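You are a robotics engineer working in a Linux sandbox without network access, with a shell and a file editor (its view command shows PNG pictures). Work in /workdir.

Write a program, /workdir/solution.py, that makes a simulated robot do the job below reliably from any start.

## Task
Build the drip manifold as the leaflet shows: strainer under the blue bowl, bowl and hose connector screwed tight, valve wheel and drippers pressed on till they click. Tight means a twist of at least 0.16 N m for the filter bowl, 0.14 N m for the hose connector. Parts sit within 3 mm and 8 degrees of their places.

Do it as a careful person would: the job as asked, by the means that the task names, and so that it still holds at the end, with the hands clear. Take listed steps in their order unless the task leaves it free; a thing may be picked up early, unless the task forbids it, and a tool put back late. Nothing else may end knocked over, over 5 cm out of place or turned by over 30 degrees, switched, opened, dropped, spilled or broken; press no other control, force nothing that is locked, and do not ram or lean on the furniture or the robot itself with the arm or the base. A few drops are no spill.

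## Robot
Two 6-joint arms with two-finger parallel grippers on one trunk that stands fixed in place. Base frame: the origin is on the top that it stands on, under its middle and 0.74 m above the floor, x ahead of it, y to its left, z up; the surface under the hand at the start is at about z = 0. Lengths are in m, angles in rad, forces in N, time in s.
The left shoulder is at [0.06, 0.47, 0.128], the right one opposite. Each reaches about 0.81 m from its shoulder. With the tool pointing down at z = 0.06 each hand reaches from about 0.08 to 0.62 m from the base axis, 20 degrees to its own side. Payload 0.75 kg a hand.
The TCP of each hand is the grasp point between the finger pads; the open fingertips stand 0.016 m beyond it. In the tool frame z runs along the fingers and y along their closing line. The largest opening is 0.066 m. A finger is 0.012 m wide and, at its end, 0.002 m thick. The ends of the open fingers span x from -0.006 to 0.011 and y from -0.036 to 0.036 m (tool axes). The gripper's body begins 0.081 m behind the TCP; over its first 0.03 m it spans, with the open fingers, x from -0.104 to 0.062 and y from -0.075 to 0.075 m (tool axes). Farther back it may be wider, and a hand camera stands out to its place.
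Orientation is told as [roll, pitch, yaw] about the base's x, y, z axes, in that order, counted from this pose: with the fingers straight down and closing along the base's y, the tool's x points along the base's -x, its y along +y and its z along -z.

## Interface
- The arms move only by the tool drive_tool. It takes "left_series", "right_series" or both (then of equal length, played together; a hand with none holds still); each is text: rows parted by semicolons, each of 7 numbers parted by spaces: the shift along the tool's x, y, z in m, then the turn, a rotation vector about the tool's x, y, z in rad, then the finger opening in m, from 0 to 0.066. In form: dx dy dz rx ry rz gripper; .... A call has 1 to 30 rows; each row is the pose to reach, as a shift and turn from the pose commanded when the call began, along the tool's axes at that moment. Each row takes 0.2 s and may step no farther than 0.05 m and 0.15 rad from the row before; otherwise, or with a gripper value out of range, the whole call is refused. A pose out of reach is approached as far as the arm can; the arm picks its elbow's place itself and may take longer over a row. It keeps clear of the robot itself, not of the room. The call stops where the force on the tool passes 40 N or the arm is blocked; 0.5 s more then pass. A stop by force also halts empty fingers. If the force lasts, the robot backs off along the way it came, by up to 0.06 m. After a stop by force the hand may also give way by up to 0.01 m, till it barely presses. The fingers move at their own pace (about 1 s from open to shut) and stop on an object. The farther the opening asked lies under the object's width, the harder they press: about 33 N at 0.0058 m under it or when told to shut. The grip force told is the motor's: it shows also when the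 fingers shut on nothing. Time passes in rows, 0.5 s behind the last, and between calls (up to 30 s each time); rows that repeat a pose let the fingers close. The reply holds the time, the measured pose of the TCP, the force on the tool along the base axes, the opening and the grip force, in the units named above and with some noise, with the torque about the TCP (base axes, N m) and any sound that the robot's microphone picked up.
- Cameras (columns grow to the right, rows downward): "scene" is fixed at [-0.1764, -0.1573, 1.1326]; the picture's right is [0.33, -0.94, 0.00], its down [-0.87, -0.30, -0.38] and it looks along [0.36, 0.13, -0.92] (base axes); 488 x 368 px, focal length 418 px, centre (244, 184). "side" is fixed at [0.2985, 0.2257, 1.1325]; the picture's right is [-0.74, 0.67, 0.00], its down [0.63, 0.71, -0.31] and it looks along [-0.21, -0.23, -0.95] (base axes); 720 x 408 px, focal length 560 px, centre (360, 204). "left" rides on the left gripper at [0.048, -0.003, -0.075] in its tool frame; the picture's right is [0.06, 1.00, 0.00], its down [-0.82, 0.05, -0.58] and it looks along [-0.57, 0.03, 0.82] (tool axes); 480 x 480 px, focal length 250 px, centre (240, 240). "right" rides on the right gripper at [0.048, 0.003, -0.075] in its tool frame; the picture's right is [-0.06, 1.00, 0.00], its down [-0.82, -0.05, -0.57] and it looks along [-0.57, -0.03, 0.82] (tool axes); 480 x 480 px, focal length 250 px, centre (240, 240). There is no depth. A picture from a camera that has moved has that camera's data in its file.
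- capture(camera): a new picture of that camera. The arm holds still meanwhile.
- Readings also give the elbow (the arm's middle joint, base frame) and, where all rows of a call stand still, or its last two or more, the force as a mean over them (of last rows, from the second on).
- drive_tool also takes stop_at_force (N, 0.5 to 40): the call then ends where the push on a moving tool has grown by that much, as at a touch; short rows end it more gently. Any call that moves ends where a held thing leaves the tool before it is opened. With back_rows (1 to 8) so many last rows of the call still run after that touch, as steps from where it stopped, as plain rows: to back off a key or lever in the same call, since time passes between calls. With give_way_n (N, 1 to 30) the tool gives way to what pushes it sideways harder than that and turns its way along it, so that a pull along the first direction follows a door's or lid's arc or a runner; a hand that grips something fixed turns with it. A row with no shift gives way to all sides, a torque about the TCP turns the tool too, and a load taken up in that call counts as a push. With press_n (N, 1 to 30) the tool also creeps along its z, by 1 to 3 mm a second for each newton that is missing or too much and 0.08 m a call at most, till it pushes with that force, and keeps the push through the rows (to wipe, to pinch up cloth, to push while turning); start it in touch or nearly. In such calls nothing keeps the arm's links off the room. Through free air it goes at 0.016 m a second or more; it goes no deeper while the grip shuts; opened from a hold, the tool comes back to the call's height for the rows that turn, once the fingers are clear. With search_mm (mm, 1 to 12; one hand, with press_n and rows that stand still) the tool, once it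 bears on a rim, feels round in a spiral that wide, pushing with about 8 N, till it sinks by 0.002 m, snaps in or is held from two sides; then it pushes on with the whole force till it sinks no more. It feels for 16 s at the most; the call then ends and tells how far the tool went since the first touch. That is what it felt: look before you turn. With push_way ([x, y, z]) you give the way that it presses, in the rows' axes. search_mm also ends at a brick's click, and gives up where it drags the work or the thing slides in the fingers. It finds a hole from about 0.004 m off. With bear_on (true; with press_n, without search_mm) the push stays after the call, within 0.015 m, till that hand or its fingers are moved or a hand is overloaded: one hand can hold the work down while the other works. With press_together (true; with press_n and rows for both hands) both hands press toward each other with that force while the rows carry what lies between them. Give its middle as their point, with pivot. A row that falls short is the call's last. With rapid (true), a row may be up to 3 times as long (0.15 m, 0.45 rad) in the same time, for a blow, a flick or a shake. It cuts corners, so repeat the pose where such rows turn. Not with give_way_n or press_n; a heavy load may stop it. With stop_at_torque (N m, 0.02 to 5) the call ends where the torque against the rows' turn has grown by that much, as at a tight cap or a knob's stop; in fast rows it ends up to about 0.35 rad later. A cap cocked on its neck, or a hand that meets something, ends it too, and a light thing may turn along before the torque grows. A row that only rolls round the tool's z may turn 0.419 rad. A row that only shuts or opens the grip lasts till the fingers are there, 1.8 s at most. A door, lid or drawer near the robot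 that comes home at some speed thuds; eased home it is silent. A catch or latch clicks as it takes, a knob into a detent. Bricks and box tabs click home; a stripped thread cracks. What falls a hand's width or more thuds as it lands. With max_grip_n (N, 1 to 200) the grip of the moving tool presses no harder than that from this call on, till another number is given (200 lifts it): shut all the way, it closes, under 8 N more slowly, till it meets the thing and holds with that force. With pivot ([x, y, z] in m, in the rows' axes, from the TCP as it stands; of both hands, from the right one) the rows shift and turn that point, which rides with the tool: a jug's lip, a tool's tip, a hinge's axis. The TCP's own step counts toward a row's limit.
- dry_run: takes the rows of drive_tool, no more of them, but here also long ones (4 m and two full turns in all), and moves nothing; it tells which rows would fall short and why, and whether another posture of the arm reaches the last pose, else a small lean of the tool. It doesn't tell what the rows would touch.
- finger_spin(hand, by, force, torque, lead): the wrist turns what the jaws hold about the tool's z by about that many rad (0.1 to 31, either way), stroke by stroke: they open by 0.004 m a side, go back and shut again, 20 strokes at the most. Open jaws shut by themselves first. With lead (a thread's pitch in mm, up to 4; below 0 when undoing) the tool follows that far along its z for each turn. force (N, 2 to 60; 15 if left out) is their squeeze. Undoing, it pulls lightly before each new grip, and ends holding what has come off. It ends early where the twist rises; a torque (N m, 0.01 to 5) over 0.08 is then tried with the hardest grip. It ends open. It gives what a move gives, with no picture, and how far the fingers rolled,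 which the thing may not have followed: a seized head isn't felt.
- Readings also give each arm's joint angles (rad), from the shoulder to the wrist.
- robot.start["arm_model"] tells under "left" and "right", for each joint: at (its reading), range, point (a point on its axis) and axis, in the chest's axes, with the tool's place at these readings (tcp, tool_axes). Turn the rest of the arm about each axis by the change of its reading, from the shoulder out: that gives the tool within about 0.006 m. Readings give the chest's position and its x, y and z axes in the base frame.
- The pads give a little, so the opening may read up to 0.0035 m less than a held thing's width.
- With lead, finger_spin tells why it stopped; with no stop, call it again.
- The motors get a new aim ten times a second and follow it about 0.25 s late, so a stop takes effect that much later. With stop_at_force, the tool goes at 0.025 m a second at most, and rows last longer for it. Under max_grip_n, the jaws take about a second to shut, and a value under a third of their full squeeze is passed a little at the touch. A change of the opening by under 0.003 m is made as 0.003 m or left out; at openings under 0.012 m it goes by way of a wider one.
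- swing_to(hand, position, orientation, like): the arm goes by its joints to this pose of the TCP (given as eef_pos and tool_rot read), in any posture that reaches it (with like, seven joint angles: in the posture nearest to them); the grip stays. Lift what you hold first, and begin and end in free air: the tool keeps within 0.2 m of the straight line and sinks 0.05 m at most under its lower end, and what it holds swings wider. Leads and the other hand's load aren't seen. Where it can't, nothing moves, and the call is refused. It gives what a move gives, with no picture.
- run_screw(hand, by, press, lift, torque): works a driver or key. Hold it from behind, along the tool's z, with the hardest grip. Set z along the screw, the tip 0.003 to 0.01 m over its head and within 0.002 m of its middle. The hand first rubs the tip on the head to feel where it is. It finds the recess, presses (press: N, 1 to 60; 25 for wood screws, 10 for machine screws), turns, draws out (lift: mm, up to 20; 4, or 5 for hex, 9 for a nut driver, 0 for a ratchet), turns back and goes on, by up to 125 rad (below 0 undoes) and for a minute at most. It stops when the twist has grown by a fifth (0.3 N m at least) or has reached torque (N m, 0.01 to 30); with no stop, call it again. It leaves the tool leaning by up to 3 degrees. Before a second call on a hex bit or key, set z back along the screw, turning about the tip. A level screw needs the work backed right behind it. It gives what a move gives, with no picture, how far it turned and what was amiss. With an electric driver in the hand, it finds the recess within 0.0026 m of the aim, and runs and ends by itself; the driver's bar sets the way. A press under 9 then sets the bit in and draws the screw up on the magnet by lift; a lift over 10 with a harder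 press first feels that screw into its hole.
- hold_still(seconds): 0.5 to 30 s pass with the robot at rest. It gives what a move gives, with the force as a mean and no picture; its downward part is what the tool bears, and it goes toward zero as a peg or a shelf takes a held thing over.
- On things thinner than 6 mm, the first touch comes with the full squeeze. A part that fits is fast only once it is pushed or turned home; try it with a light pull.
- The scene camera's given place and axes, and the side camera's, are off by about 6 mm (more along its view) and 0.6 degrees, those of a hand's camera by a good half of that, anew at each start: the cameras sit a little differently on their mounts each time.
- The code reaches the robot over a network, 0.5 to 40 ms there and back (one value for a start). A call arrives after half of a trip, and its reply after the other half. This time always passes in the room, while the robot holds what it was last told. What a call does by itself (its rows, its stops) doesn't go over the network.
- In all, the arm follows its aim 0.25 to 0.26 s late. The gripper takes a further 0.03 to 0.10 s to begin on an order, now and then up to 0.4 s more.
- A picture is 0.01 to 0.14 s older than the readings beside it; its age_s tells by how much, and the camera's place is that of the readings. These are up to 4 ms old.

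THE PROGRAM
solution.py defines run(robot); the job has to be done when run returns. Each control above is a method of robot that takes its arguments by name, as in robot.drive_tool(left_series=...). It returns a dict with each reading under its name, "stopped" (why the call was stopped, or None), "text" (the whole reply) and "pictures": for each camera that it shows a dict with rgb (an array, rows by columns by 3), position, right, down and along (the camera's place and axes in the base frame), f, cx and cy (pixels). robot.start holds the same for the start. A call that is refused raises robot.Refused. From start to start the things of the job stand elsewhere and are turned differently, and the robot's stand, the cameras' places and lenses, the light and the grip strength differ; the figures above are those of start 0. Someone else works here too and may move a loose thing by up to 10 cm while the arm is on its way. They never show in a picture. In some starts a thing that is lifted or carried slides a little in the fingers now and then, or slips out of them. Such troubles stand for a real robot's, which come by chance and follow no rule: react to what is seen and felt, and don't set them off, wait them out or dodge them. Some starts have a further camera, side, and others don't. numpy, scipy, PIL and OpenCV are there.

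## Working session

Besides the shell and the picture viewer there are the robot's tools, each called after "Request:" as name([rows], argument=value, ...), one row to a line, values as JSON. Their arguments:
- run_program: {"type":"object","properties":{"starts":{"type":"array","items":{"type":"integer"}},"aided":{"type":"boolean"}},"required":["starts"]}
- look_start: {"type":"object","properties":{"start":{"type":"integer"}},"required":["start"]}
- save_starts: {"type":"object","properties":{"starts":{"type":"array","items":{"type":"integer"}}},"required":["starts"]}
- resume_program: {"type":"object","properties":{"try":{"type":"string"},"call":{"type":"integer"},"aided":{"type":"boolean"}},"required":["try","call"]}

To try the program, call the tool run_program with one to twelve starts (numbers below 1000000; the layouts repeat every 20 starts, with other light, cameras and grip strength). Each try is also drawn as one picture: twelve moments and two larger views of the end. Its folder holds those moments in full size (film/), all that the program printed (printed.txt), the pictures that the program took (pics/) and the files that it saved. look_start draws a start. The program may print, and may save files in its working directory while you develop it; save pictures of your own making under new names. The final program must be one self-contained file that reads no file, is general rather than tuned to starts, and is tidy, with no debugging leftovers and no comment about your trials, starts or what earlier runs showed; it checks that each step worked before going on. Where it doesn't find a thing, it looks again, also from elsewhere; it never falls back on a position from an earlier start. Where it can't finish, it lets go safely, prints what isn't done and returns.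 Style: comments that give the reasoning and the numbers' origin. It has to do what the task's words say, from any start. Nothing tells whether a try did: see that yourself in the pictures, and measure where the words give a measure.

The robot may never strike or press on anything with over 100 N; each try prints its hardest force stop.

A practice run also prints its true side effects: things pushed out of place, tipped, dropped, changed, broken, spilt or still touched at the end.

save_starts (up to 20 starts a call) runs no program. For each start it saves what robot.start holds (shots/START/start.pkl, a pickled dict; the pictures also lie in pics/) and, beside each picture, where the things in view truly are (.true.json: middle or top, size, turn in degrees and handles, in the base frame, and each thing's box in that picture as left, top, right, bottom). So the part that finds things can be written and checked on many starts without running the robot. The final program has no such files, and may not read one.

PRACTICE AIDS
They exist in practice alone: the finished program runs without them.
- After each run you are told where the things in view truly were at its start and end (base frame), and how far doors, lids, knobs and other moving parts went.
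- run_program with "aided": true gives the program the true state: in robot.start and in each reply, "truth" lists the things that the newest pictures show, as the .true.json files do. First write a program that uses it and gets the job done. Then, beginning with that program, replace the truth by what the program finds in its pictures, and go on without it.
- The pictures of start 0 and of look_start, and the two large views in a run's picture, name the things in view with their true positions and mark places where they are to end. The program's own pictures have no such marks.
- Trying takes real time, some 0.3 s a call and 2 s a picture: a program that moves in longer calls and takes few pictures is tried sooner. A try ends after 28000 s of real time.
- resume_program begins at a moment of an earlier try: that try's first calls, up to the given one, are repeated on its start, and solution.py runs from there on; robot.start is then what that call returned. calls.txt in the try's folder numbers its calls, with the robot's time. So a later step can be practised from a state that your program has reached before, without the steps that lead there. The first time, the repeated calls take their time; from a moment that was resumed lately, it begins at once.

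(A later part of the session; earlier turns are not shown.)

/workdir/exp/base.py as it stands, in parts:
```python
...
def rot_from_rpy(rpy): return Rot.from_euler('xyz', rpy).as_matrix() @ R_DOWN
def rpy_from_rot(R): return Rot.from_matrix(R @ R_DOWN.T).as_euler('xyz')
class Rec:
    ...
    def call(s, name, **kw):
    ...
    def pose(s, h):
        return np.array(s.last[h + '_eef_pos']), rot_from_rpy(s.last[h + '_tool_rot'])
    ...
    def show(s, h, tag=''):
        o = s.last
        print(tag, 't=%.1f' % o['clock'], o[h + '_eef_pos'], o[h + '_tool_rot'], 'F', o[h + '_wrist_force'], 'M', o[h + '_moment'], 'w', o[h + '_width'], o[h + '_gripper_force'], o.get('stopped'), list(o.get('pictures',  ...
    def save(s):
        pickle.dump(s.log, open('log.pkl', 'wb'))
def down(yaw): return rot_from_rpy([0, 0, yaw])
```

View /workdir/view/a.png

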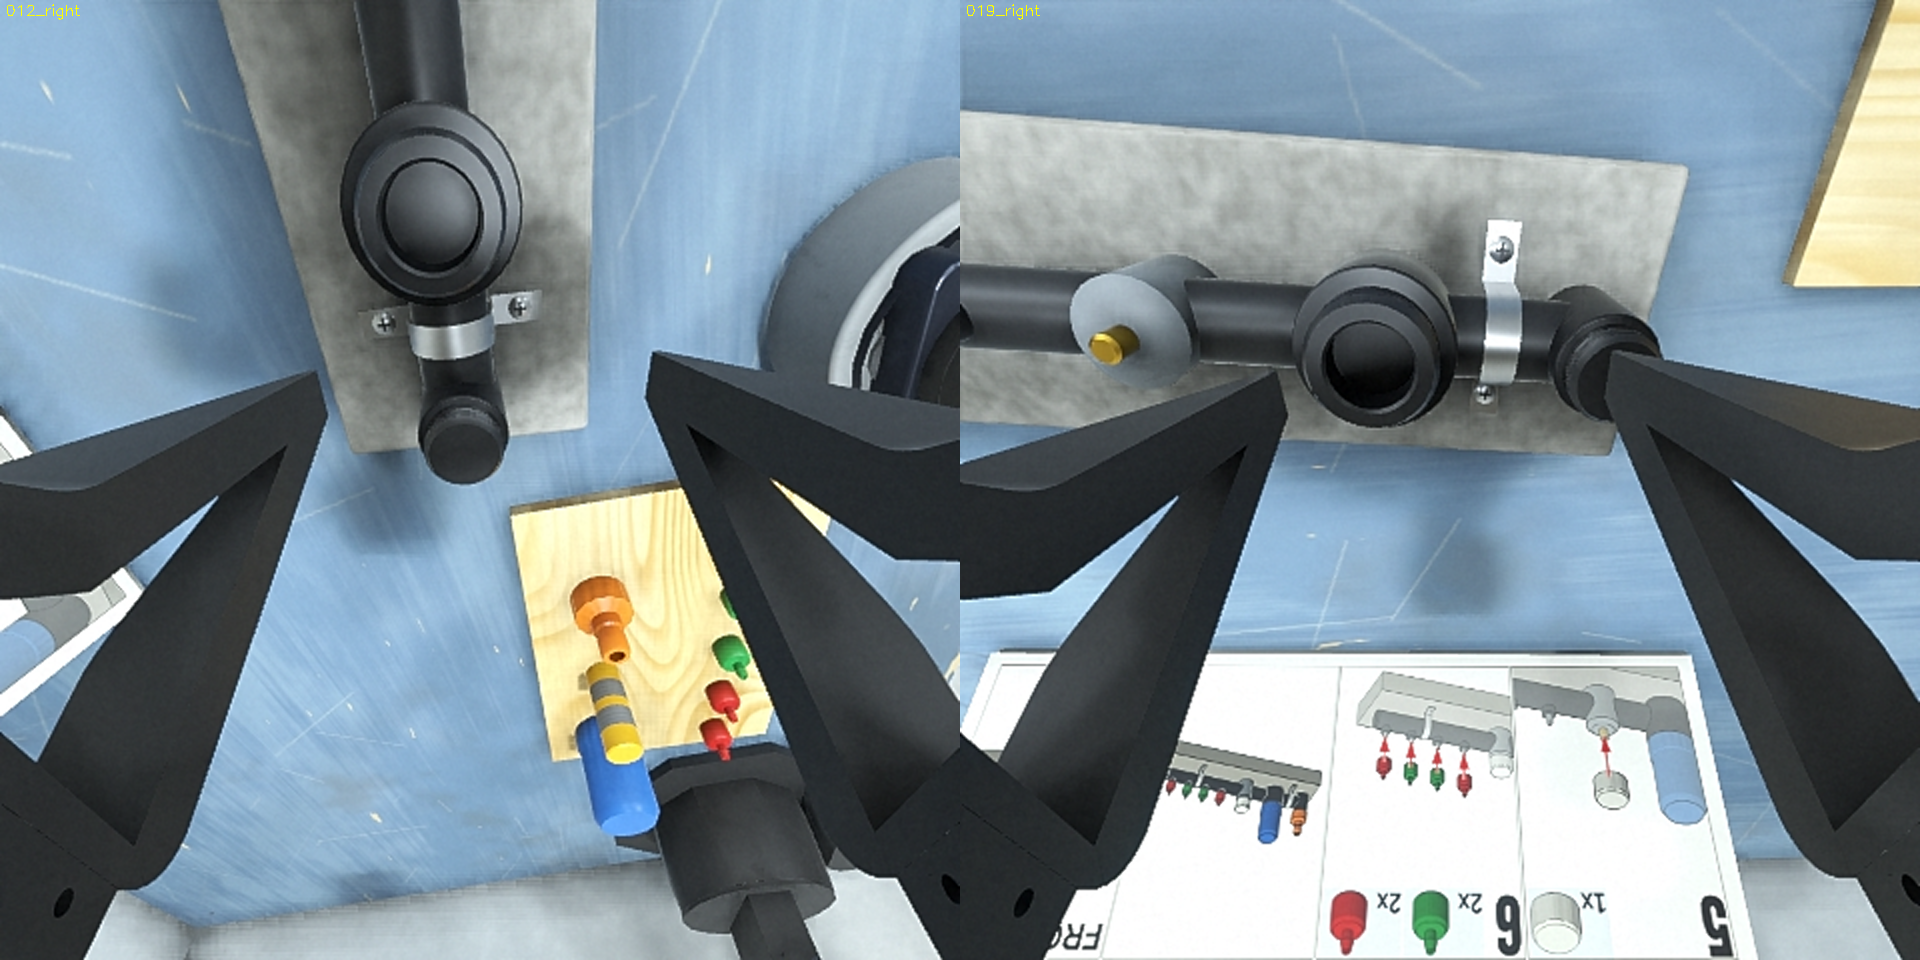

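```bash
cd /workdir; cat >> exp/base.py <<'E'
class Abs(Rec):
    """tracks the commanded pose"""
    def swing(s, h, p, R):
        o = s.call('swing_to', hand=h, position=[float(v) for v in p], orientation=[float(v) for v in rpy_from_rot(R)])
        s.__dict__['c' + h] = (np.array(p, float), R)
        if o: o['cmd'] = (np.array(p, float), R)
        return o
    def cmd(s, h): return s.__dict__['c' + h]
    def go(s, h, p=None, R=None, grip=None, speed=0.03, hold=0, **kw):
        p0, R0 = s.cmd(h)
        p = p0 if p is None else np.array(p, float); R = R0 if R is None else R
        d = R0.T @ (p - p0); w = Rot.from_matrix(R0.T @ R).as_rotvec()
        if grip is not None: s.__dict__['g' + h] = grip
        g = s.__dict__.get('g' + h, 0.066)
        n = int(max(1, np.ceil(np.linalg.norm(d) / speed), np.ceil(np.linalg.norm(w) / 0.14)))
        rows = [np.r_[d * k / n, w * k / n, g] for k in list(range(1, n + 1)) + [n] * hold]
        o = s.call('drive_tool', **{h + '_series': ';'.join(' '.join(f'{v:.6f}' for v in r) for r in rows)}, **kw)
        if o:
            s.__dict__['c' + h] = (p, R); o['cmd'] = (p, R)
            if 'now the measured one' in o['text']: s.__dict__['c' + h] = s.pose(h)
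        return o
E
cat > exp/e2.py <<'E'
def run(robot):
    r = Abs(robot); h='right'
    try:
        o=r.call('dry_run', right_series='0 0 0 0 0 0 0.066; 0 0 0.4 0 0 0 0.066; -0.6 0 0 0 0 0 0.066'); print(o)
        r.swing(h, [0.25, -0.35, 0.22], down(0.8)); r.show(h); print(r.last['text'])
        for base in ([0.16,-0.25,0.12],[0.17,-0.06,0.13]):
            base=np.array(base)
            r.go(h, base, down(1.4)); r.show(h,base); r.call('capture', camera=h)
            r.call('hold_still',seconds=1); r.show(h,'hold')
            r.call('hold_still',seconds=5); r.show(h,'hold')
            for ax in range(3):
                for k in [2,4,6,8,10,12,10,8,6,4,2,0,-2,-4,-6,-8,-10,-12,-8,-4,0]:
                    p=base.copy(); p[ax]+=k*0.001
                    r.go(h,p); r.show(h,(ax,k))
                    if k in (12,-12,0): r.call('capture', camera=h)
        for p, rpy in (([0.16,-0.3,0.1],[0,0,1.4]),([0.16,-0.22,0.1],[0,0,1.4]),([0.16,-0.15,0.11],[0,0,1.4]),([0.17,-0.08,0.115],[0,0,1.4]),([0.18,-0.02,0.115],[0,0,1.4]),
                       ([0.18,-0.02,0.14],[0,0,0.7]),([0.2,-0.03,0.13],[0,0,0.0]),([0.19,-0.12,0.13],[0,-0.3,0.0]),([0.18,-0.25,0.11],[0,-0.4,0.0]),([0.18,-0.2,0.2],[0,0.3,0.0]),
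                       ([0.18,-0.15,0.2],[0,0.3,1.4]),([0.15,-0.2,0.13],[0,0,2.4]),([0.15,-0.1,0.13],[0,0,2.6]),([0.13,-0.25,0.1],[0,0,2.9])):
            r.go(h,p,rot_from_rpy(rpy)); r.show(h,p); r.call('capture', camera=h)
    finally:
        r.save()
E
cat exp/base.py exp/e2.py > solution.py
```

```text
(no output)
```

Request:
run_program(starts=[0], aided=true)

```text
start 0: the program ran to its end; ended at 137 s after 188 calls; force stops 0; side effects: none; picture: runs/004_start0/film.png
truly, at the start (base frame, m): drip manifold middle [0.16, -0.173, 0.04], turned -98.0 degrees; strainer middle [0.146, 0.213, 0.037], turned 86.0 degrees; filter bowl middle [0.151, 0.287, 0.041], turned 86.0 degrees; hose connector middle [0.14, 0.138, 0.03], turned 86.0 degrees; valve wheel middle [0.056, 0.104, 0.018], turned 86.0 degrees; red dripper middle [0.071, 0.308, 0.022], turned 86.0 degrees; green dripper middle [0.063, 0.209, 0.022], turned 86.0 degrees; green dripper middle [0.06, 0.159, 0.022], turned 86.0 degrees; red dripper middle [0.067, 0.259, 0.022], turned 86.0 degrees; manifold leaflet middle [0.469, -0.148, 0.133], turned -95.0 degrees; scrap tray middle [0.23, -0.717, 0.013], turned -89.0 degrees
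truly, at the end (base frame, m): drip manifold middle [0.16, -0.173, 0.04], turned -98.0 degrees; strainer middle [0.146, 0.213, 0.037], turned 86.0 degrees; filter bowl middle [0.151, 0.287, 0.041], turned 86.0 degrees; hose connector middle [0.14, 0.138, 0.03], turned 86.0 degrees; valve wheel middle [0.056, 0.104, 0.018], turned 86.0 degrees; red dripper middle [0.071, 0.308, 0.022], turned 86.0 degrees; green dripper middle [0.063, 0.209, 0.022], turned 86.0 degrees; green dripper middle [0.06, 0.159, 0.022], turned 86.0 degrees; red dripper middle [0.067, 0.259, 0.022], turned 86.0 degrees; manifold leaflet middle [0.469, -0.148, 0.133], turned -95.0 degrees
2.5, 1.9] M [-0.14, 0.07, 0.03] w 0.066 0.0 None [] real 0.4
(2, -8) t=112.6 [0.1692, -0.061, 0.1165] [0.0, 0.012, 1.402] F [-0.1, -2.5, -1.4] M [0.16, -0.02, -0.02] w 0.066 0.0 None [] real 0.4
(2, -4) t=113.3 [0.1686, -0.0632, 0.117] [0.0, 0.023, 1.401] F [-1.6, -5.1, -1.7] M [0.16, -0.05, 0.03] w 0.066 0.2 None [] real 0.4
(2, 0) t=114.1 [0.1687, -0.0627, 0.1196] [0.0, 0.026, 1.402] F [-0.5, -4.4, -2.4] M [0.18, -0.02, 0.02] w 0.066 0.0 None [] real 0.3
[0.16, -0.3, 0.1] t=116.5 [0.1592, -0.2974, 0.0979] [0.004, 0.012, 1.401] F [1.4, 4.2, -1.2] M [0.1, -0.03, 0.01] w 0.066 0.0 None [] real 1.3
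[0.16, -0.22, 0.1] t=117.7 [0.1568, -0.2262, 0.0964] [0.002, 0.019, 1.402] F [-0.9, -4.4, -2.1] M [-0.15, 0.04, -0.01] w 0.066 0.1 None [] real 0.6
[0.16, -0.15, 0.11] t=118.8 [0.159, -0.1544, 0.1053] [0.0, 0.014, 1.403] F [-1.2, -4.9, -1.5] M [0.13, -0.06, 0.01] w 0.066 0.0 None [] real 0.6
[0.17, -0.08, 0.115] t=120.0 [0.1683, -0.0846, 0.1092] [0.0, 0.016, 1.403] F [-1.9, -5.6, -1.2] M [0.15, -0.03, 0.03] w 0.066 0.1 None [] real 0.6
[0.18, -0.02, 0.115] t=121.2 [0.1782, -0.0245, 0.1079] [0.0, 0.017, 1.401] F [-0.8, -7.2, -2.2] M [0.12, -0.06, 0.04] w 0.066 0.2 None [] real 0.6
[0.18, -0.02, 0.14] t=122.8 [0.1778, -0.0229, 0.1243] [-0.019, 0.028, 0.712] F [-1.1, -3.5, -1.8] M [0.15, -0.07, 0.0] w 0.066 0.1 None [] real 0.8
[0.2, -0.03, 0.13] t=124.5 [0.1977, -0.0296, 0.1179] [-0.03, 0.009, 0.007] F [0.4, 5.2, 1.6] M [-0.14, 0.02, 0.04] w 0.066 0.1 None [] real 0.9
[0.19, -0.12, 0.13] t=125.9 [0.1895, -0.119, 0.119] [-0.033, -0.286, 0.009] F [1.4, 5.5, 0.6] M [-0.14, 0.06, 0.0] w 0.066 0.0 None [] real 0.8
[0.18, -0.25, 0.11] t=127.5 [0.1793, -0.2488, 0.106] [-0.024, -0.389, 0.003] F [1.3, 3.7, 0.6] M [-0.09, 0.05, -0.02] w 0.066 0.0 None [] real 1.0
[0.18, -0.2, 0.2] t=129.1 [0.1778, -0.2026, 0.195] [-0.016, 0.296, -0.007] F [-4.2, -2.8, -3.2] M [0.04, -0.07, -0.01] w 0.066 0.0 None [] real 0.9
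[0.18, -0.15, 0.2] t=131.7 [0.1784, -0.1526, 0.1953] [0.007, 0.311, 1.391] F [-1.9, -5.9, -3.9] M [0.11, -0.05, 0.02] w 0.066 0.1 None [] real 1.4
[0.15, -0.2, 0.13] t=133.9 [0.1484, -0.1999, 0.1236] [0.023, 0.017, 2.4] F [1.1, 5.0, 0.2] M [-0.15, 0.03, 0.01] w 0.066 0.0 None [] real 1.2
[0.15, -0.1, 0.13] t=135.3 [0.1479, -0.1046, 0.1243] [0.012, 0.005, 2.592] F [-1.6, -6.7, -1.5] M [0.12, -0.03, -0.02] w 0.066 0.0 None [] real 0.7
[0.13, -0.25, 0.1] t=137.1 [0.1283, -0.249, 0.0964] [0.026, 0.0, 2.899] F [0.5, 4.3, 0.2] M [-0.14, 0.02, 0.03] w 0.066 0.0 None [] real 1.0
```

```bash
cd /workdir; head -3 runs/004_start0/printed.txt | cut -c1-900; cat > exp/kin.py <<'E'
import numpy as np
from scipy.spatial.transform import Rotation as Rot
J=[0,1,3,4,5,6]
class Kin:
    def __init__(s,m):
        s.at=np.array(m['at'])[J]; s.pt=np.array(m['point'])[J]+[0,0,0.128]; s.ax=np.array(m['axis'])[J]
        s.ax/=np.linalg.norm(s.ax,axis=1)[:,None]
        s.tcp=np.array(m['tcp'])+[0,0,0.128]; s.R=Rot.from_matrix(np.array(m['tool_axes']).T).as_matrix()
    def fk(s,q):
        R=np.eye(3); t=np.zeros(3); P=[];A=[]
        for j in range(6):
            P.append(R@s.pt[j]+t); A.append(R@s.ax[j])
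            Rj=Rot.from_rotvec(s.ax[j]*(q[j]-s.at[j])).as_matrix()
            t=t+R@(s.pt[j]-Rj@s.pt[j]); R=R@Rj
        p=R@s.tcp+t; P=np.array(P);A=np.array(A)
        return p,R@s.R,np.vstack([np.cross(A,p-P).T,A.T])
    def ik(s,p,R,q):
        q=np.array(q,float)
        for _ in range(20):
            p0,R0,Jm=s.fk(q)
            q+=np.linalg.solve(Jm,np.r_[p-p0,Rot.from_matrix(R@R0.T).as_rotvec()])
        return q
E
python3 - <<'E'
import sys; sys.path.insert(0,'/workdir/exp')
from kin import *; from base import *
np.set_printoptions(suppress=True,linewidth=200)
L=pickle.load(open('/workdir/runs/004_start0/log.pkl','rb'))
K=Kin(L[0][2]['arm_model']['right'])
n0=0
for n,k,o in L:
    if 'cmd' in o: cmd=o['cmd']
    if 'right_eef_pos' in o and n!='start':
        n0+=1
        q=np.array(o['right_joint angles'])[J]
        qm=K.ik(np.array(o['right_eef_pos']),rot_from_rpy(o['right_tool_rot']),q)
        qc=K.ik(*cmd,q)
        if n0<48 or n0>128: print(n[:5],cmd[0].round(3),((np.array(o['right_eef_pos'])-cmd[0])*1000).round(1),'q',q,'qc-q',((qc-qm)*1000).round(1),'qm-q',((qm-q)*1000).round(0))
E
```

```text
{'stopped': None, 'text': 'right hand would fall short: row 3 (row 3: joint 2 at its end (1 is at the shoulder); short by 0.4 m and 0.0 rad; no clear posture reaches the last pose from here)', 'right hand would fall short': 'row 3 (row 3: joint 2 at its end (1 is at the shoulder); short by 0.4 m and 0.0 rad; no clear posture reaches the last pose from here)', 'truth': [{'name': 'drip manifold', 'centre': [0.16, -0.173, 0.04], 'size': [0.36, 0.1, 0.08], 'yaw': -98.0, 'tilt': 0, 'foot_top_z': [0.0, 0.08]}, {'name': 'strainer', 'centre': [0.146, 0.213, 0.037], 'size': [0.022, 0.022, 0.056], 'yaw': 86.0, 'tilt': 0, 'foot_top_z': [0.009, 0.065]}, {'name': 'filter bowl',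 'centre': [0.151, 0.287, 0.041], 'size': [0.046, 0.046, 0.064], 'yaw': 86.0, 'tilt': 0, 'foot_top_z': [0.009, 0.073]}, {'name': 'hose connector', 'centre': [0.14, 0.138, 0.03], 'size': [0.034, 0.034, 0.042], 'yaw': 86.0, 'tilt
 t=1.4 [0.2539, -0.3499, 0.2164] [0.004, 0.011, 0.785] F [4.2, 1.4, 0.8] M [0.05, -0.15, -0.01] w 0.066 0.1 None [] real 0.7
clock: 1.4
swing [ 0.25 -0.35  0.22] [ 3.9  0.1 -3.6] q [ 0.555 -0.424  2.028  0.002  1.552 -0.232] qc-q [ 10.  -19.5   2.8  -1.4   5.1  -5. ] qm-q [-1. -1.  0. -1. -2. -0.]
drive [ 0.16 -0.25  0.12] [ 0.9 -1.   2.2] q [ 1.14  -0.319  2.264 -0.002  1.199 -0.251] qc-q [ 3.1  3.9  4.5  2.6 -9.8 -4.9] qm-q [ 1. -1.  1. -1. -0. -0.]
hold_ [ 0.16 -0.25  0.12] [-0.2 -0.2  1.3] q [ 1.147 -0.318  2.265 -0.002  1.196 -0.251] qc-q [-2.4  1.7  3.2  2.6 -6.3 -5.4] qm-q [-0.  1.  1. -1. -1.  0.]
hold_ [ 0.16 -0.25  0.12] [-0.2 -0.2  1.3] q [ 1.147 -0.318  2.265 -0.002  1.196 -0.251] qc-q [-2.4  1.7  3.2  2.6 -6.3 -5.4] qm-q [-0.  1.  1. -1. -1.  0.]
drive [ 0.162 -0.25   0.12 ] [-0.9 -0.6  0.8] q [ 1.141 -0.314  2.265 -0.002  1.196 -0.26 ] qc-q [-3.4  1.   2.   1.4 -7.8 -1.9] qm-q [-1.  0. -0.  0.  0. -2.]
drive [ 0.164 -0.25   0.12 ] [-2.  -1.2 -0.4] q [ 1.134 -0.311  2.265 -0.002  1.196 -0.267] qc-q [-7.3  0.1 -1.6  2.5 -7.2 -7.2] qm-q [ 3.  1.  1. -1. -1.  3.]
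drive [ 0.166 -0.25   0.12 ] [-1.7 -2.3 -1. ] q [ 1.126 -0.309  2.265 -0.002  1.196 -0.276] qc-q [-2.9  1.3 -4.8  0.8 -6.7 -4.2] qm-q [-1.  1.  1.  1. -1.  2.]
drive [ 0.168 -0.25   0.12 ] [-2.1 -2.7 -1.4] q [ 1.119 -0.305  2.265 -0.002  1.194 -0.281] qc-q [-4.   1.2 -6.2  1.5 -7.1 -4.6] qm-q [-0. -0.  0.  0.  1. -0.]
drive [ 0.17 -0.25  0.12] [-2.3 -3.8 -2.4] q [ 1.11  -0.302  2.265 -0.002  1.194 -0.291] qc-q [-2.7  1.4 -9.9  1.6 -6.7 -1.3] qm-q [ 0. -0.  1.  0. -0. -1.]
drive [ 0.172 -0.25   0.12 ] [-3.3 -4.2 -2.9] q [ 1.105 -0.3    2.265 -0.002  1.194 -0.297] qc-q [ -6.    2.1 -12.4   2.2  -6.8  -4.9] qm-q [ 1.  0.  1. -0. -0.  1.]
drive [ 0.17 -0.25  0.12] [-1.2 -3.8 -3.5] q [ 1.107 -0.298  2.265 -0.002  1.192 -0.295] qc-q [ 1.4 -4.1 -9.1  1.6 -5.2  3.8] qm-q [-1.  1.  0.  0.  0. -2.]
drive [ 0.168 -0.25   0.12 ] [-0.7 -3.  -3.6] q [ 1.114 -0.298  2.265 -0.002  1.192 -0.29 ] qc-q [ 1.8 -7.5 -6.5  1.4 -4.4  4.2] qm-q [-1.  1.  0.  0. -0. -0.]
drive [ 0.166 -0.25   0.12 ] [-0.1 -2.5 -3.3] q [ 1.119 -0.298  2.265 -0.002  1.192 -0.283] qc-q [ 2.6 -8.6 -4.4  2.  -4.1  3.8] qm-q [ 1. -0.  1. -0.  0.  1.]
drive [ 0.164 -0.25   0.12 ] [ 0.2 -1.4 -3.6] q [ 1.127 -0.297  2.265 -0.002  1.192 -0.274] qc-q [  1.8 -12.9  -1.7   1.9  -2.6   3.1] qm-q [ 1. -0.  1. -0. -1. -0.]
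drive [ 0.162 -0.25   0.12 ] [ 0.9 -1.  -3.5] q [ 1.133 -0.297  2.265 -0.002  1.192 -0.269] qc-q [  3.8 -15.    0.5   1.8  -2.7   5.1] qm-q [ 0. -1.  1.  0. -1.  0.]
drive [ 0.16 -0.25  0.12] [ 0.9  0.  -3.6] q [ 1.143 -0.297  2.265 -0.002  1.192 -0.26 ] qc-q [  2.9 -18.4   3.1   0.6  -2.1   5.7] qm-q [-1. -0.  1.  1. -1. -2.]
drive [ 0.158 -0.25   0.12 ] [ 1.7  0.6 -3.8] q [ 1.148 -0.297  2.265 -0.002  1.192 -0.253] qc-q [  4.3 -21.6   5.1   1.5  -0.7   4.7] qm-q [-0. -0.  2.  0. -2. -0.]
drive [ 0.156 -0.25   0.12 ] [ 1.2  0.9 -4.2] q [ 1.157 -0.298  2.269 -0.002  1.192 -0.244] qc-q [  2.5 -23.9   5.6   0.8  -1.1   3.2] qm-q [ 0.  1. -1.  1. -1. -0.]
drive [ 0.154 -0.25   0.12 ] [ 0.9  0.6 -4.6] q [ 1.166 -0.3    2.272 -0.002  1.192 -0.236] qc-q [  1.6 -24.5   4.6   1.1  -1.5   2.2] qm-q [-0.  0. -0.  1. -0.  0.]
drive [ 0.152 -0.25   0.12 ] [ 1.2  1.1 -4.3] q [ 1.173 -0.302  2.272 -0.002  1.192 -0.23 ] qc-q [  1.7 -24.6   5.7   1.5  -0.3   4.1] qm-q [ 0. -0.  1.  0. -1.  0.]
drive [ 0.15 -0.25  0.12] [ 1.3  0.1 -4.7] q [ 1.178 -0.307  2.278 -0.002  1.192 -0.223] qc-q [  3.4 -23.5   3.2   1.9  -0.9   5.7] qm-q [ 1.  1. -0. -0. -0. -1.]
drive [ 0.148 -0.25   0.12 ] [ 1.4  0.7 -4.4] q [ 1.187 -0.309  2.279 -0.002  1.192 -0.215] qc-q [  2.6 -23.6   4.4   2.2   0.2   3.7] qm-q [ 1.  0. -0. -0. -1.  1.]
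drive [ 0.152 -0.25   0.12 ] [-0.9 -0.2 -4.6] q [ 1.18  -0.309  2.279 -0.002  1.192 -0.222] qc-q [ -4.2 -18.1  -1.1   1.4  -0.   -2.8] qm-q [-1.  0.  1.  0. -1. -1.]
drive [ 0.156 -0.25   0.12 ] [-1.4 -1.9 -4.5] q [ 1.162 -0.309  2.279 -0.002  1.192 -0.237] qc-q [ -3.5 -11.8  -6.1   1.7  -1.3  -2.2] qm-q [ 1. -1.  1.  0. -1. -2.]
drive [ 0.16 -0.25  0.12] [-2.6 -3.3 -4.7] q [ 1.15  -0.309  2.279 -0.002  1.192 -0.251] qc-q [ -5.8  -5.9 -12.    2.   -1.3  -4.5] qm-q [ 0. -1.  2. -0. -2. -1.]
drive [ 0.16  -0.248  0.12 ] [-2.3 -5.  -4.7] q [ 1.15  -0.307  2.278 -0.002  1.192 -0.251] qc-q [ -1.7  -1.  -16.3   2.   -1.9  -0.5] qm-q [-0. -1.  2. -0. -2. -1.]
drive [ 0.16  -0.246  0.12 ] [-1.9 -4.9 -4.5] q [ 1.15  -0.3    2.272 -0.002  1.192 -0.251] qc-q [ -0.4  -1.6 -15.    1.9  -2.6   0.8] qm-q [ 2. -2.  1. -0. -2.  1.]
drive [ 0.16  -0.244  0.12 ] [-1.8 -5.3 -4.2] q [ 1.154 -0.297  2.267 -0.002  1.192 -0.25 ] qc-q [  0.6  -0.  -15.3   1.9  -3.9   1.9] qm-q [-0.  0.  1. -0. -1.  2.]
drive [ 0.16  -0.242  0.12 ] [-1.8 -5.1 -3.8] q [ 1.157 -0.29   2.26  -0.002  1.192 -0.244] qc-q [  0.3  -0.1 -13.8   1.8  -5.3   1.5] qm-q [ 1. -1.  1.  0. -1. -0.]
drive [ 0.16 -0.24  0.12] [-1.7 -4.6 -3.8] q [ 1.162 -0.283  2.253 -0.002  1.192 -0.241] qc-q [ -0.2  -1.8 -12.2   1.7  -5.1   1.1] qm-q [-1.  0.  1.  0. -1.  0.]
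drive [ 0.16  -0.238  0.12 ] [-1.7 -5.1 -3.8] q [ 1.164 -0.278  2.25  -0.002  1.192 -0.239] qc-q [  0.2  -1.6 -12.5   2.2  -7.1   1.3] qm-q [-0.  1. -2. -0. -0.  1.]
drive [ 0.16 -0.24  0.12] [-1.7 -3.1 -3.9] q [ 1.164 -0.278  2.25  -0.002  1.192 -0.239] qc-q [-3.  -7.9 -7.   2.2 -6.1 -1.8] qm-q [-0.  2. -2. -0. -0.  1.]
drive [ 0.16  -0.242  0.12 ] [-1.8 -1.1 -3.9] q [ 1.164 -0.278  2.25  -0.002  1.192 -0.239] qc-q [ -6.5 -14.1  -1.5   2.2  -5.5  -5.4] qm-q [ 0.  1. -1. -0. -0.  1.]
drive [ 0.16  -0.244  0.12 ] [-1.1  0.6 -3.9] q [ 1.161 -0.278  2.25  -0.002  1.192 -0.239] qc-q [ -6.7 -20.3   4.1   2.2  -4.8  -5.6] qm-q [ 0.  1. -1. -0. -0. -2.]
drive [ 0.16  -0.246  0.12 ] [-1.   0.8 -4.5] q [ 1.157 -0.279  2.253 -0.002  1.192 -0.243] qc-q [ -6.4 -23.5   4.6   1.7  -4.4  -8.1] qm-q [ 1. -1.  1.  0. -0.  2.]
drive [ 0.16  -0.248  0.12 ] [-0.9  1.1 -4.1] q [ 1.155 -0.286  2.258 -0.002  1.192 -0.246] qc-q [ -6.2 -22.7   5.2   1.3  -3.8  -6.8] qm-q [-1. -1.  1.  1.  0. -0.]
drive [ 0.16 -0.25  0.12] [-0.6  1.5 -4.5] q [ 1.152 -0.291  2.264 -0.002  1.192 -0.25 ] qc-q [ -5.9 -25.    5.6   1.4  -2.   -6.5] qm-q [-2.  0. -0.  0. -1.  0.]
drive [ 0.16  -0.252  0.12 ] [-1.1  0.9 -4.6] q [ 1.148 -0.3    2.272 -0.002  1.192 -0.253] qc-q [ -6.5 -21.3   1.8   1.    0.   -5.9] qm-q [-1. -1.  1.  1. -2. -1.]
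drive [ 0.16  -0.254  0.12 ] [-1.2  1.3 -4.8] q [ 1.145 -0.304  2.278 -0.002  1.192 -0.257] qc-q [ -8.  -24.1   3.4   1.5  -0.7  -7.7] qm-q [ 1. -0. -1.  0. -1.  2.]
drive [ 0.16  -0.256  0.12 ] [-1.1  1.9 -4.7] q [ 1.143 -0.311  2.281 -0.002  1.192 -0.258] qc-q [ -8.4 -24.6   4.1   1.1   1.1  -7.9] qm-q [-1.  1.  0.  1. -1. -1.]
drive [ 0.16  -0.258  0.12 ] [-0.9  1.7 -3.9] q [ 1.138 -0.319  2.286 -0.002  1.192 -0.264] qc-q [ -7.6 -21.    3.7   1.4   1.   -6.2] qm-q [-0. -1.  1.  0. -0. -0.]
drive [ 0.16 -0.26  0.12] [-0.8  1.9 -4. ] q [ 1.134 -0.326  2.292 -0.002  1.192 -0.267] qc-q [ -9.3 -21.6   3.7   3.5   2.1  -8.7] qm-q [ 2.  0.  0. -2. -0.  2.]
drive [ 0.16  -0.262  0.12 ] [-0.6  2.1 -3.9] q [ 1.131 -0.332  2.299 -0.002  1.192 -0.269] qc-q [ -7.4 -22.7   5.    1.5   1.6  -6. ] qm-q [-1.  1. -3.  0.  1. -3.]
drive [ 0.16  -0.258  0.12 ] [-0.6 -1.9 -4. ] q [ 1.131 -0.332  2.299 -0.002  1.192 -0.271] qc-q [ -0.1 -10.2  -5.9   1.5  -0.2   1.4] qm-q [-1.  1. -2.  0.  1. -1.]
drive [ 0.16  -0.254  0.12 ] [-1.7 -4.7 -3.7] q [ 1.136 -0.332  2.297 -0.002  1.192 -0.265] qc-q [ -0.9   1.1 -14.4   3.4  -2.5  -0.2] qm-q [ 2.  3. -3. -2.  1.  2.]
drive [ 0.16 -0.25  0.12] [-2.1 -4.8 -3.8] q [ 1.145 -0.318  2.283 -0.002  1.192 -0.258] qc-q [ -1.5   1.7 -15.2   2.3  -2.4   0.6] qm-q [ 1.  1.  1. -0. -1.  1.]
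drive [ 0.16  -0.25   0.122] [-1.8 -4.2 -4.5] q [ 1.145 -0.318  2.279 -0.002  1.196 -0.257] qc-q [ -1.4  -1.6 -14.9   2.3   0.5   0.7] qm-q [ 1.  1.  0. -0.  0.  0.]
drive [ 0.17 -0.06  0.12] [-0.5  0.3 -1.1] q [ 1.311  0.271  1.578 -0.002  1.3   -0.091] qc-q [-2.6 -5.9  4.8  2.7 -5.7 -2.3] qm-q [ 0. -0.  1. -1. -0.  1.]
drive [ 0.17  -0.06   0.118] [-0.7 -0.5 -1.1] q [ 1.311  0.271  1.587 -0.002  1.293 -0.091] qc-q [-1.7 -4.6  3.   0.8 -7.3 -0.9] qm-q [-1.  1. -2.  1.  2.  0.]
drive [ 0.17  -0.06   0.122] [-0.8 -1.  -5.5] q [ 1.311  0.272  1.587 -0.002  1.297 -0.091] qc-q [-1.7 -8.9 -6.   1.1  2.9 -0. ] qm-q [-0.  0. -2.  1.  0. -1.]
drive [ 0.17  -0.06   0.126] [-1.4 -3.2 -9. ] q [ 1.311  0.272  1.583 -0.002  1.309 -0.091] qc-q [ -2.2 -11.7 -14.1   2.1   2.9  -1.8] qm-q [ 0. -1.  2. -0.  0.  1.]
drive [ 0.17 -0.06  0.13] [ -1.3  -2.7 -10.4] q [ 1.311  0.272  1.574 -0.002  1.323 -0.091] qc-q [ -2.4 -16.2 -12.3   2.4   2.6  -1.1] qm-q [ 0.  1. -0. -0. -1.  0.]
drive [ 0.16 -0.3   0.1 ] [-0.8  2.6 -2.1] q [ 1.051 -0.424  2.438 -0.002  1.143 -0.351] qc-q [-10.4 -20.3   7.1   0.4   0.6  -9.6] qm-q [-1. -1. -0.  1. -1. -0.]
drive [ 0.16 -0.22  0.1 ] [-3.2 -6.2 -3.6] q [ 1.194 -0.197  2.244 -0.002  1.114 -0.208] qc-q [ -4.    4.2 -17.9   2.2  -5.4  -3. ] qm-q [ 1.  0.  1. -0. -1.  1.]
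drive [ 0.16 -0.15  0.11] [-1.  -4.4 -4.7] q [ 1.267  0.002  1.991 -0.002  1.162 -0.134] qc-q [ -0.1  -1.1 -15.9   2.1   3.1   2.1] qm-q [ 1. -1.  1. -0.  1. -1.]
drive [ 0.17  -0.08   0.115] [-1.7 -4.6 -5.8] q [ 1.297  0.209  1.7   -0.002  1.248 -0.105] qc-q [ -1.8  -0.9 -19.3   1.8   4.2   0.6] qm-q [ 1.  1.  1.  0. -1. -0.]
drive [ 0.18  -0.02   0.115] [-1.8 -4.5 -7.1] q [ 1.312  0.407  1.407 -0.002  1.346 -0.091] qc-q [ -1.9  -0.9 -23.    1.5   7.   -1.3] qm-q [ 0. -1.  2.  0. -1.  2.]
drive [ 0.18 -0.02  0.14] [ -2.2  -2.9 -15.7] q [1.312 0.41  1.347 0.002 1.419 0.6  ] qc-q [ -2.9 -21.4 -19.7  -0.2   7.2   9.4] qm-q [ 1.  1. -1. -1.  1. -0.]
drive [ 0.2  -0.03  0.13] [ -2.3   0.4 -12.1] q [1.267 0.41  1.368 0.    1.395 1.258] qc-q [ -5.3 -29.1   4.4   0.6  -6.7   1.7] qm-q [ 1.  0.  1.  0. -0.  2.]
drive [ 0.19 -0.12  0.13] [ -0.5   1.  -11. ] q [ 1.368  0.087  1.862 -0.311  1.18   1.482] qc-q [  1.9 -34.7   8.   -8.7  -5.5   6.3] qm-q [ 0.  2. -1.  1.  1. -2.]
drive [ 0.18 -0.25  0.11] [-0.7  1.2 -4. ] q [ 1.381 -0.309  2.37  -0.443  1.072  1.593] qc-q [  1.  -26.8  10.8  -9.3  -7.8   2.2] qm-q [-1. -1.  0.  0. -1.  0.]
drive [ 0.18 -0.2   0.2 ] [-2.2 -2.6 -5. ] q [ 0.993 -0.11   1.836  0.241  1.592  0.981] qc-q [ -7.9   2.4 -18.8   9.8   8.4 -10.1] qm-q [-0.  0.  1. -1. -1. -1.]
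drive [ 0.18 -0.15  0.2 ] [-1.6 -2.6 -4.7] q [ 1.237  0.141  1.534 -0.04   1.775 -0.155] qc-q [  2.3   0.3 -18.4  -7.5   5.8  -8.7] qm-q [ 0. -0.  1. -1.  0. -0.]
drive [ 0.15 -0.2   0.13] [-1.6  0.1 -6.4] q [ 1.258 -0.161  2.108 -0.007  1.222 -1.14 ] qc-q [ -9.6 -24.8   2.3   6.2  -5.5 -12. ] qm-q [1. 0. 0. 0. 0. 1.]
drive [ 0.15 -0.1   0.13] [-2.1 -4.6 -5.7] q [ 1.335  0.117  1.777 -0.002  1.262 -1.257] qc-q [ -3.1   1.6 -22.2   1.1   7.6 -11.5] qm-q [ 1. -1.  1.  0. -1.  0.]
drive [ 0.13 -0.25  0.1 ] [-1.7  1.  -3.6] q [ 1.272 -0.297  2.339 -0.002  1.126 -1.627] qc-q [ -9.6 -26.    9.    1.6  -8.9 -11.3] qm-q [ 1.  0.  0. -0. -1.  1.]
```

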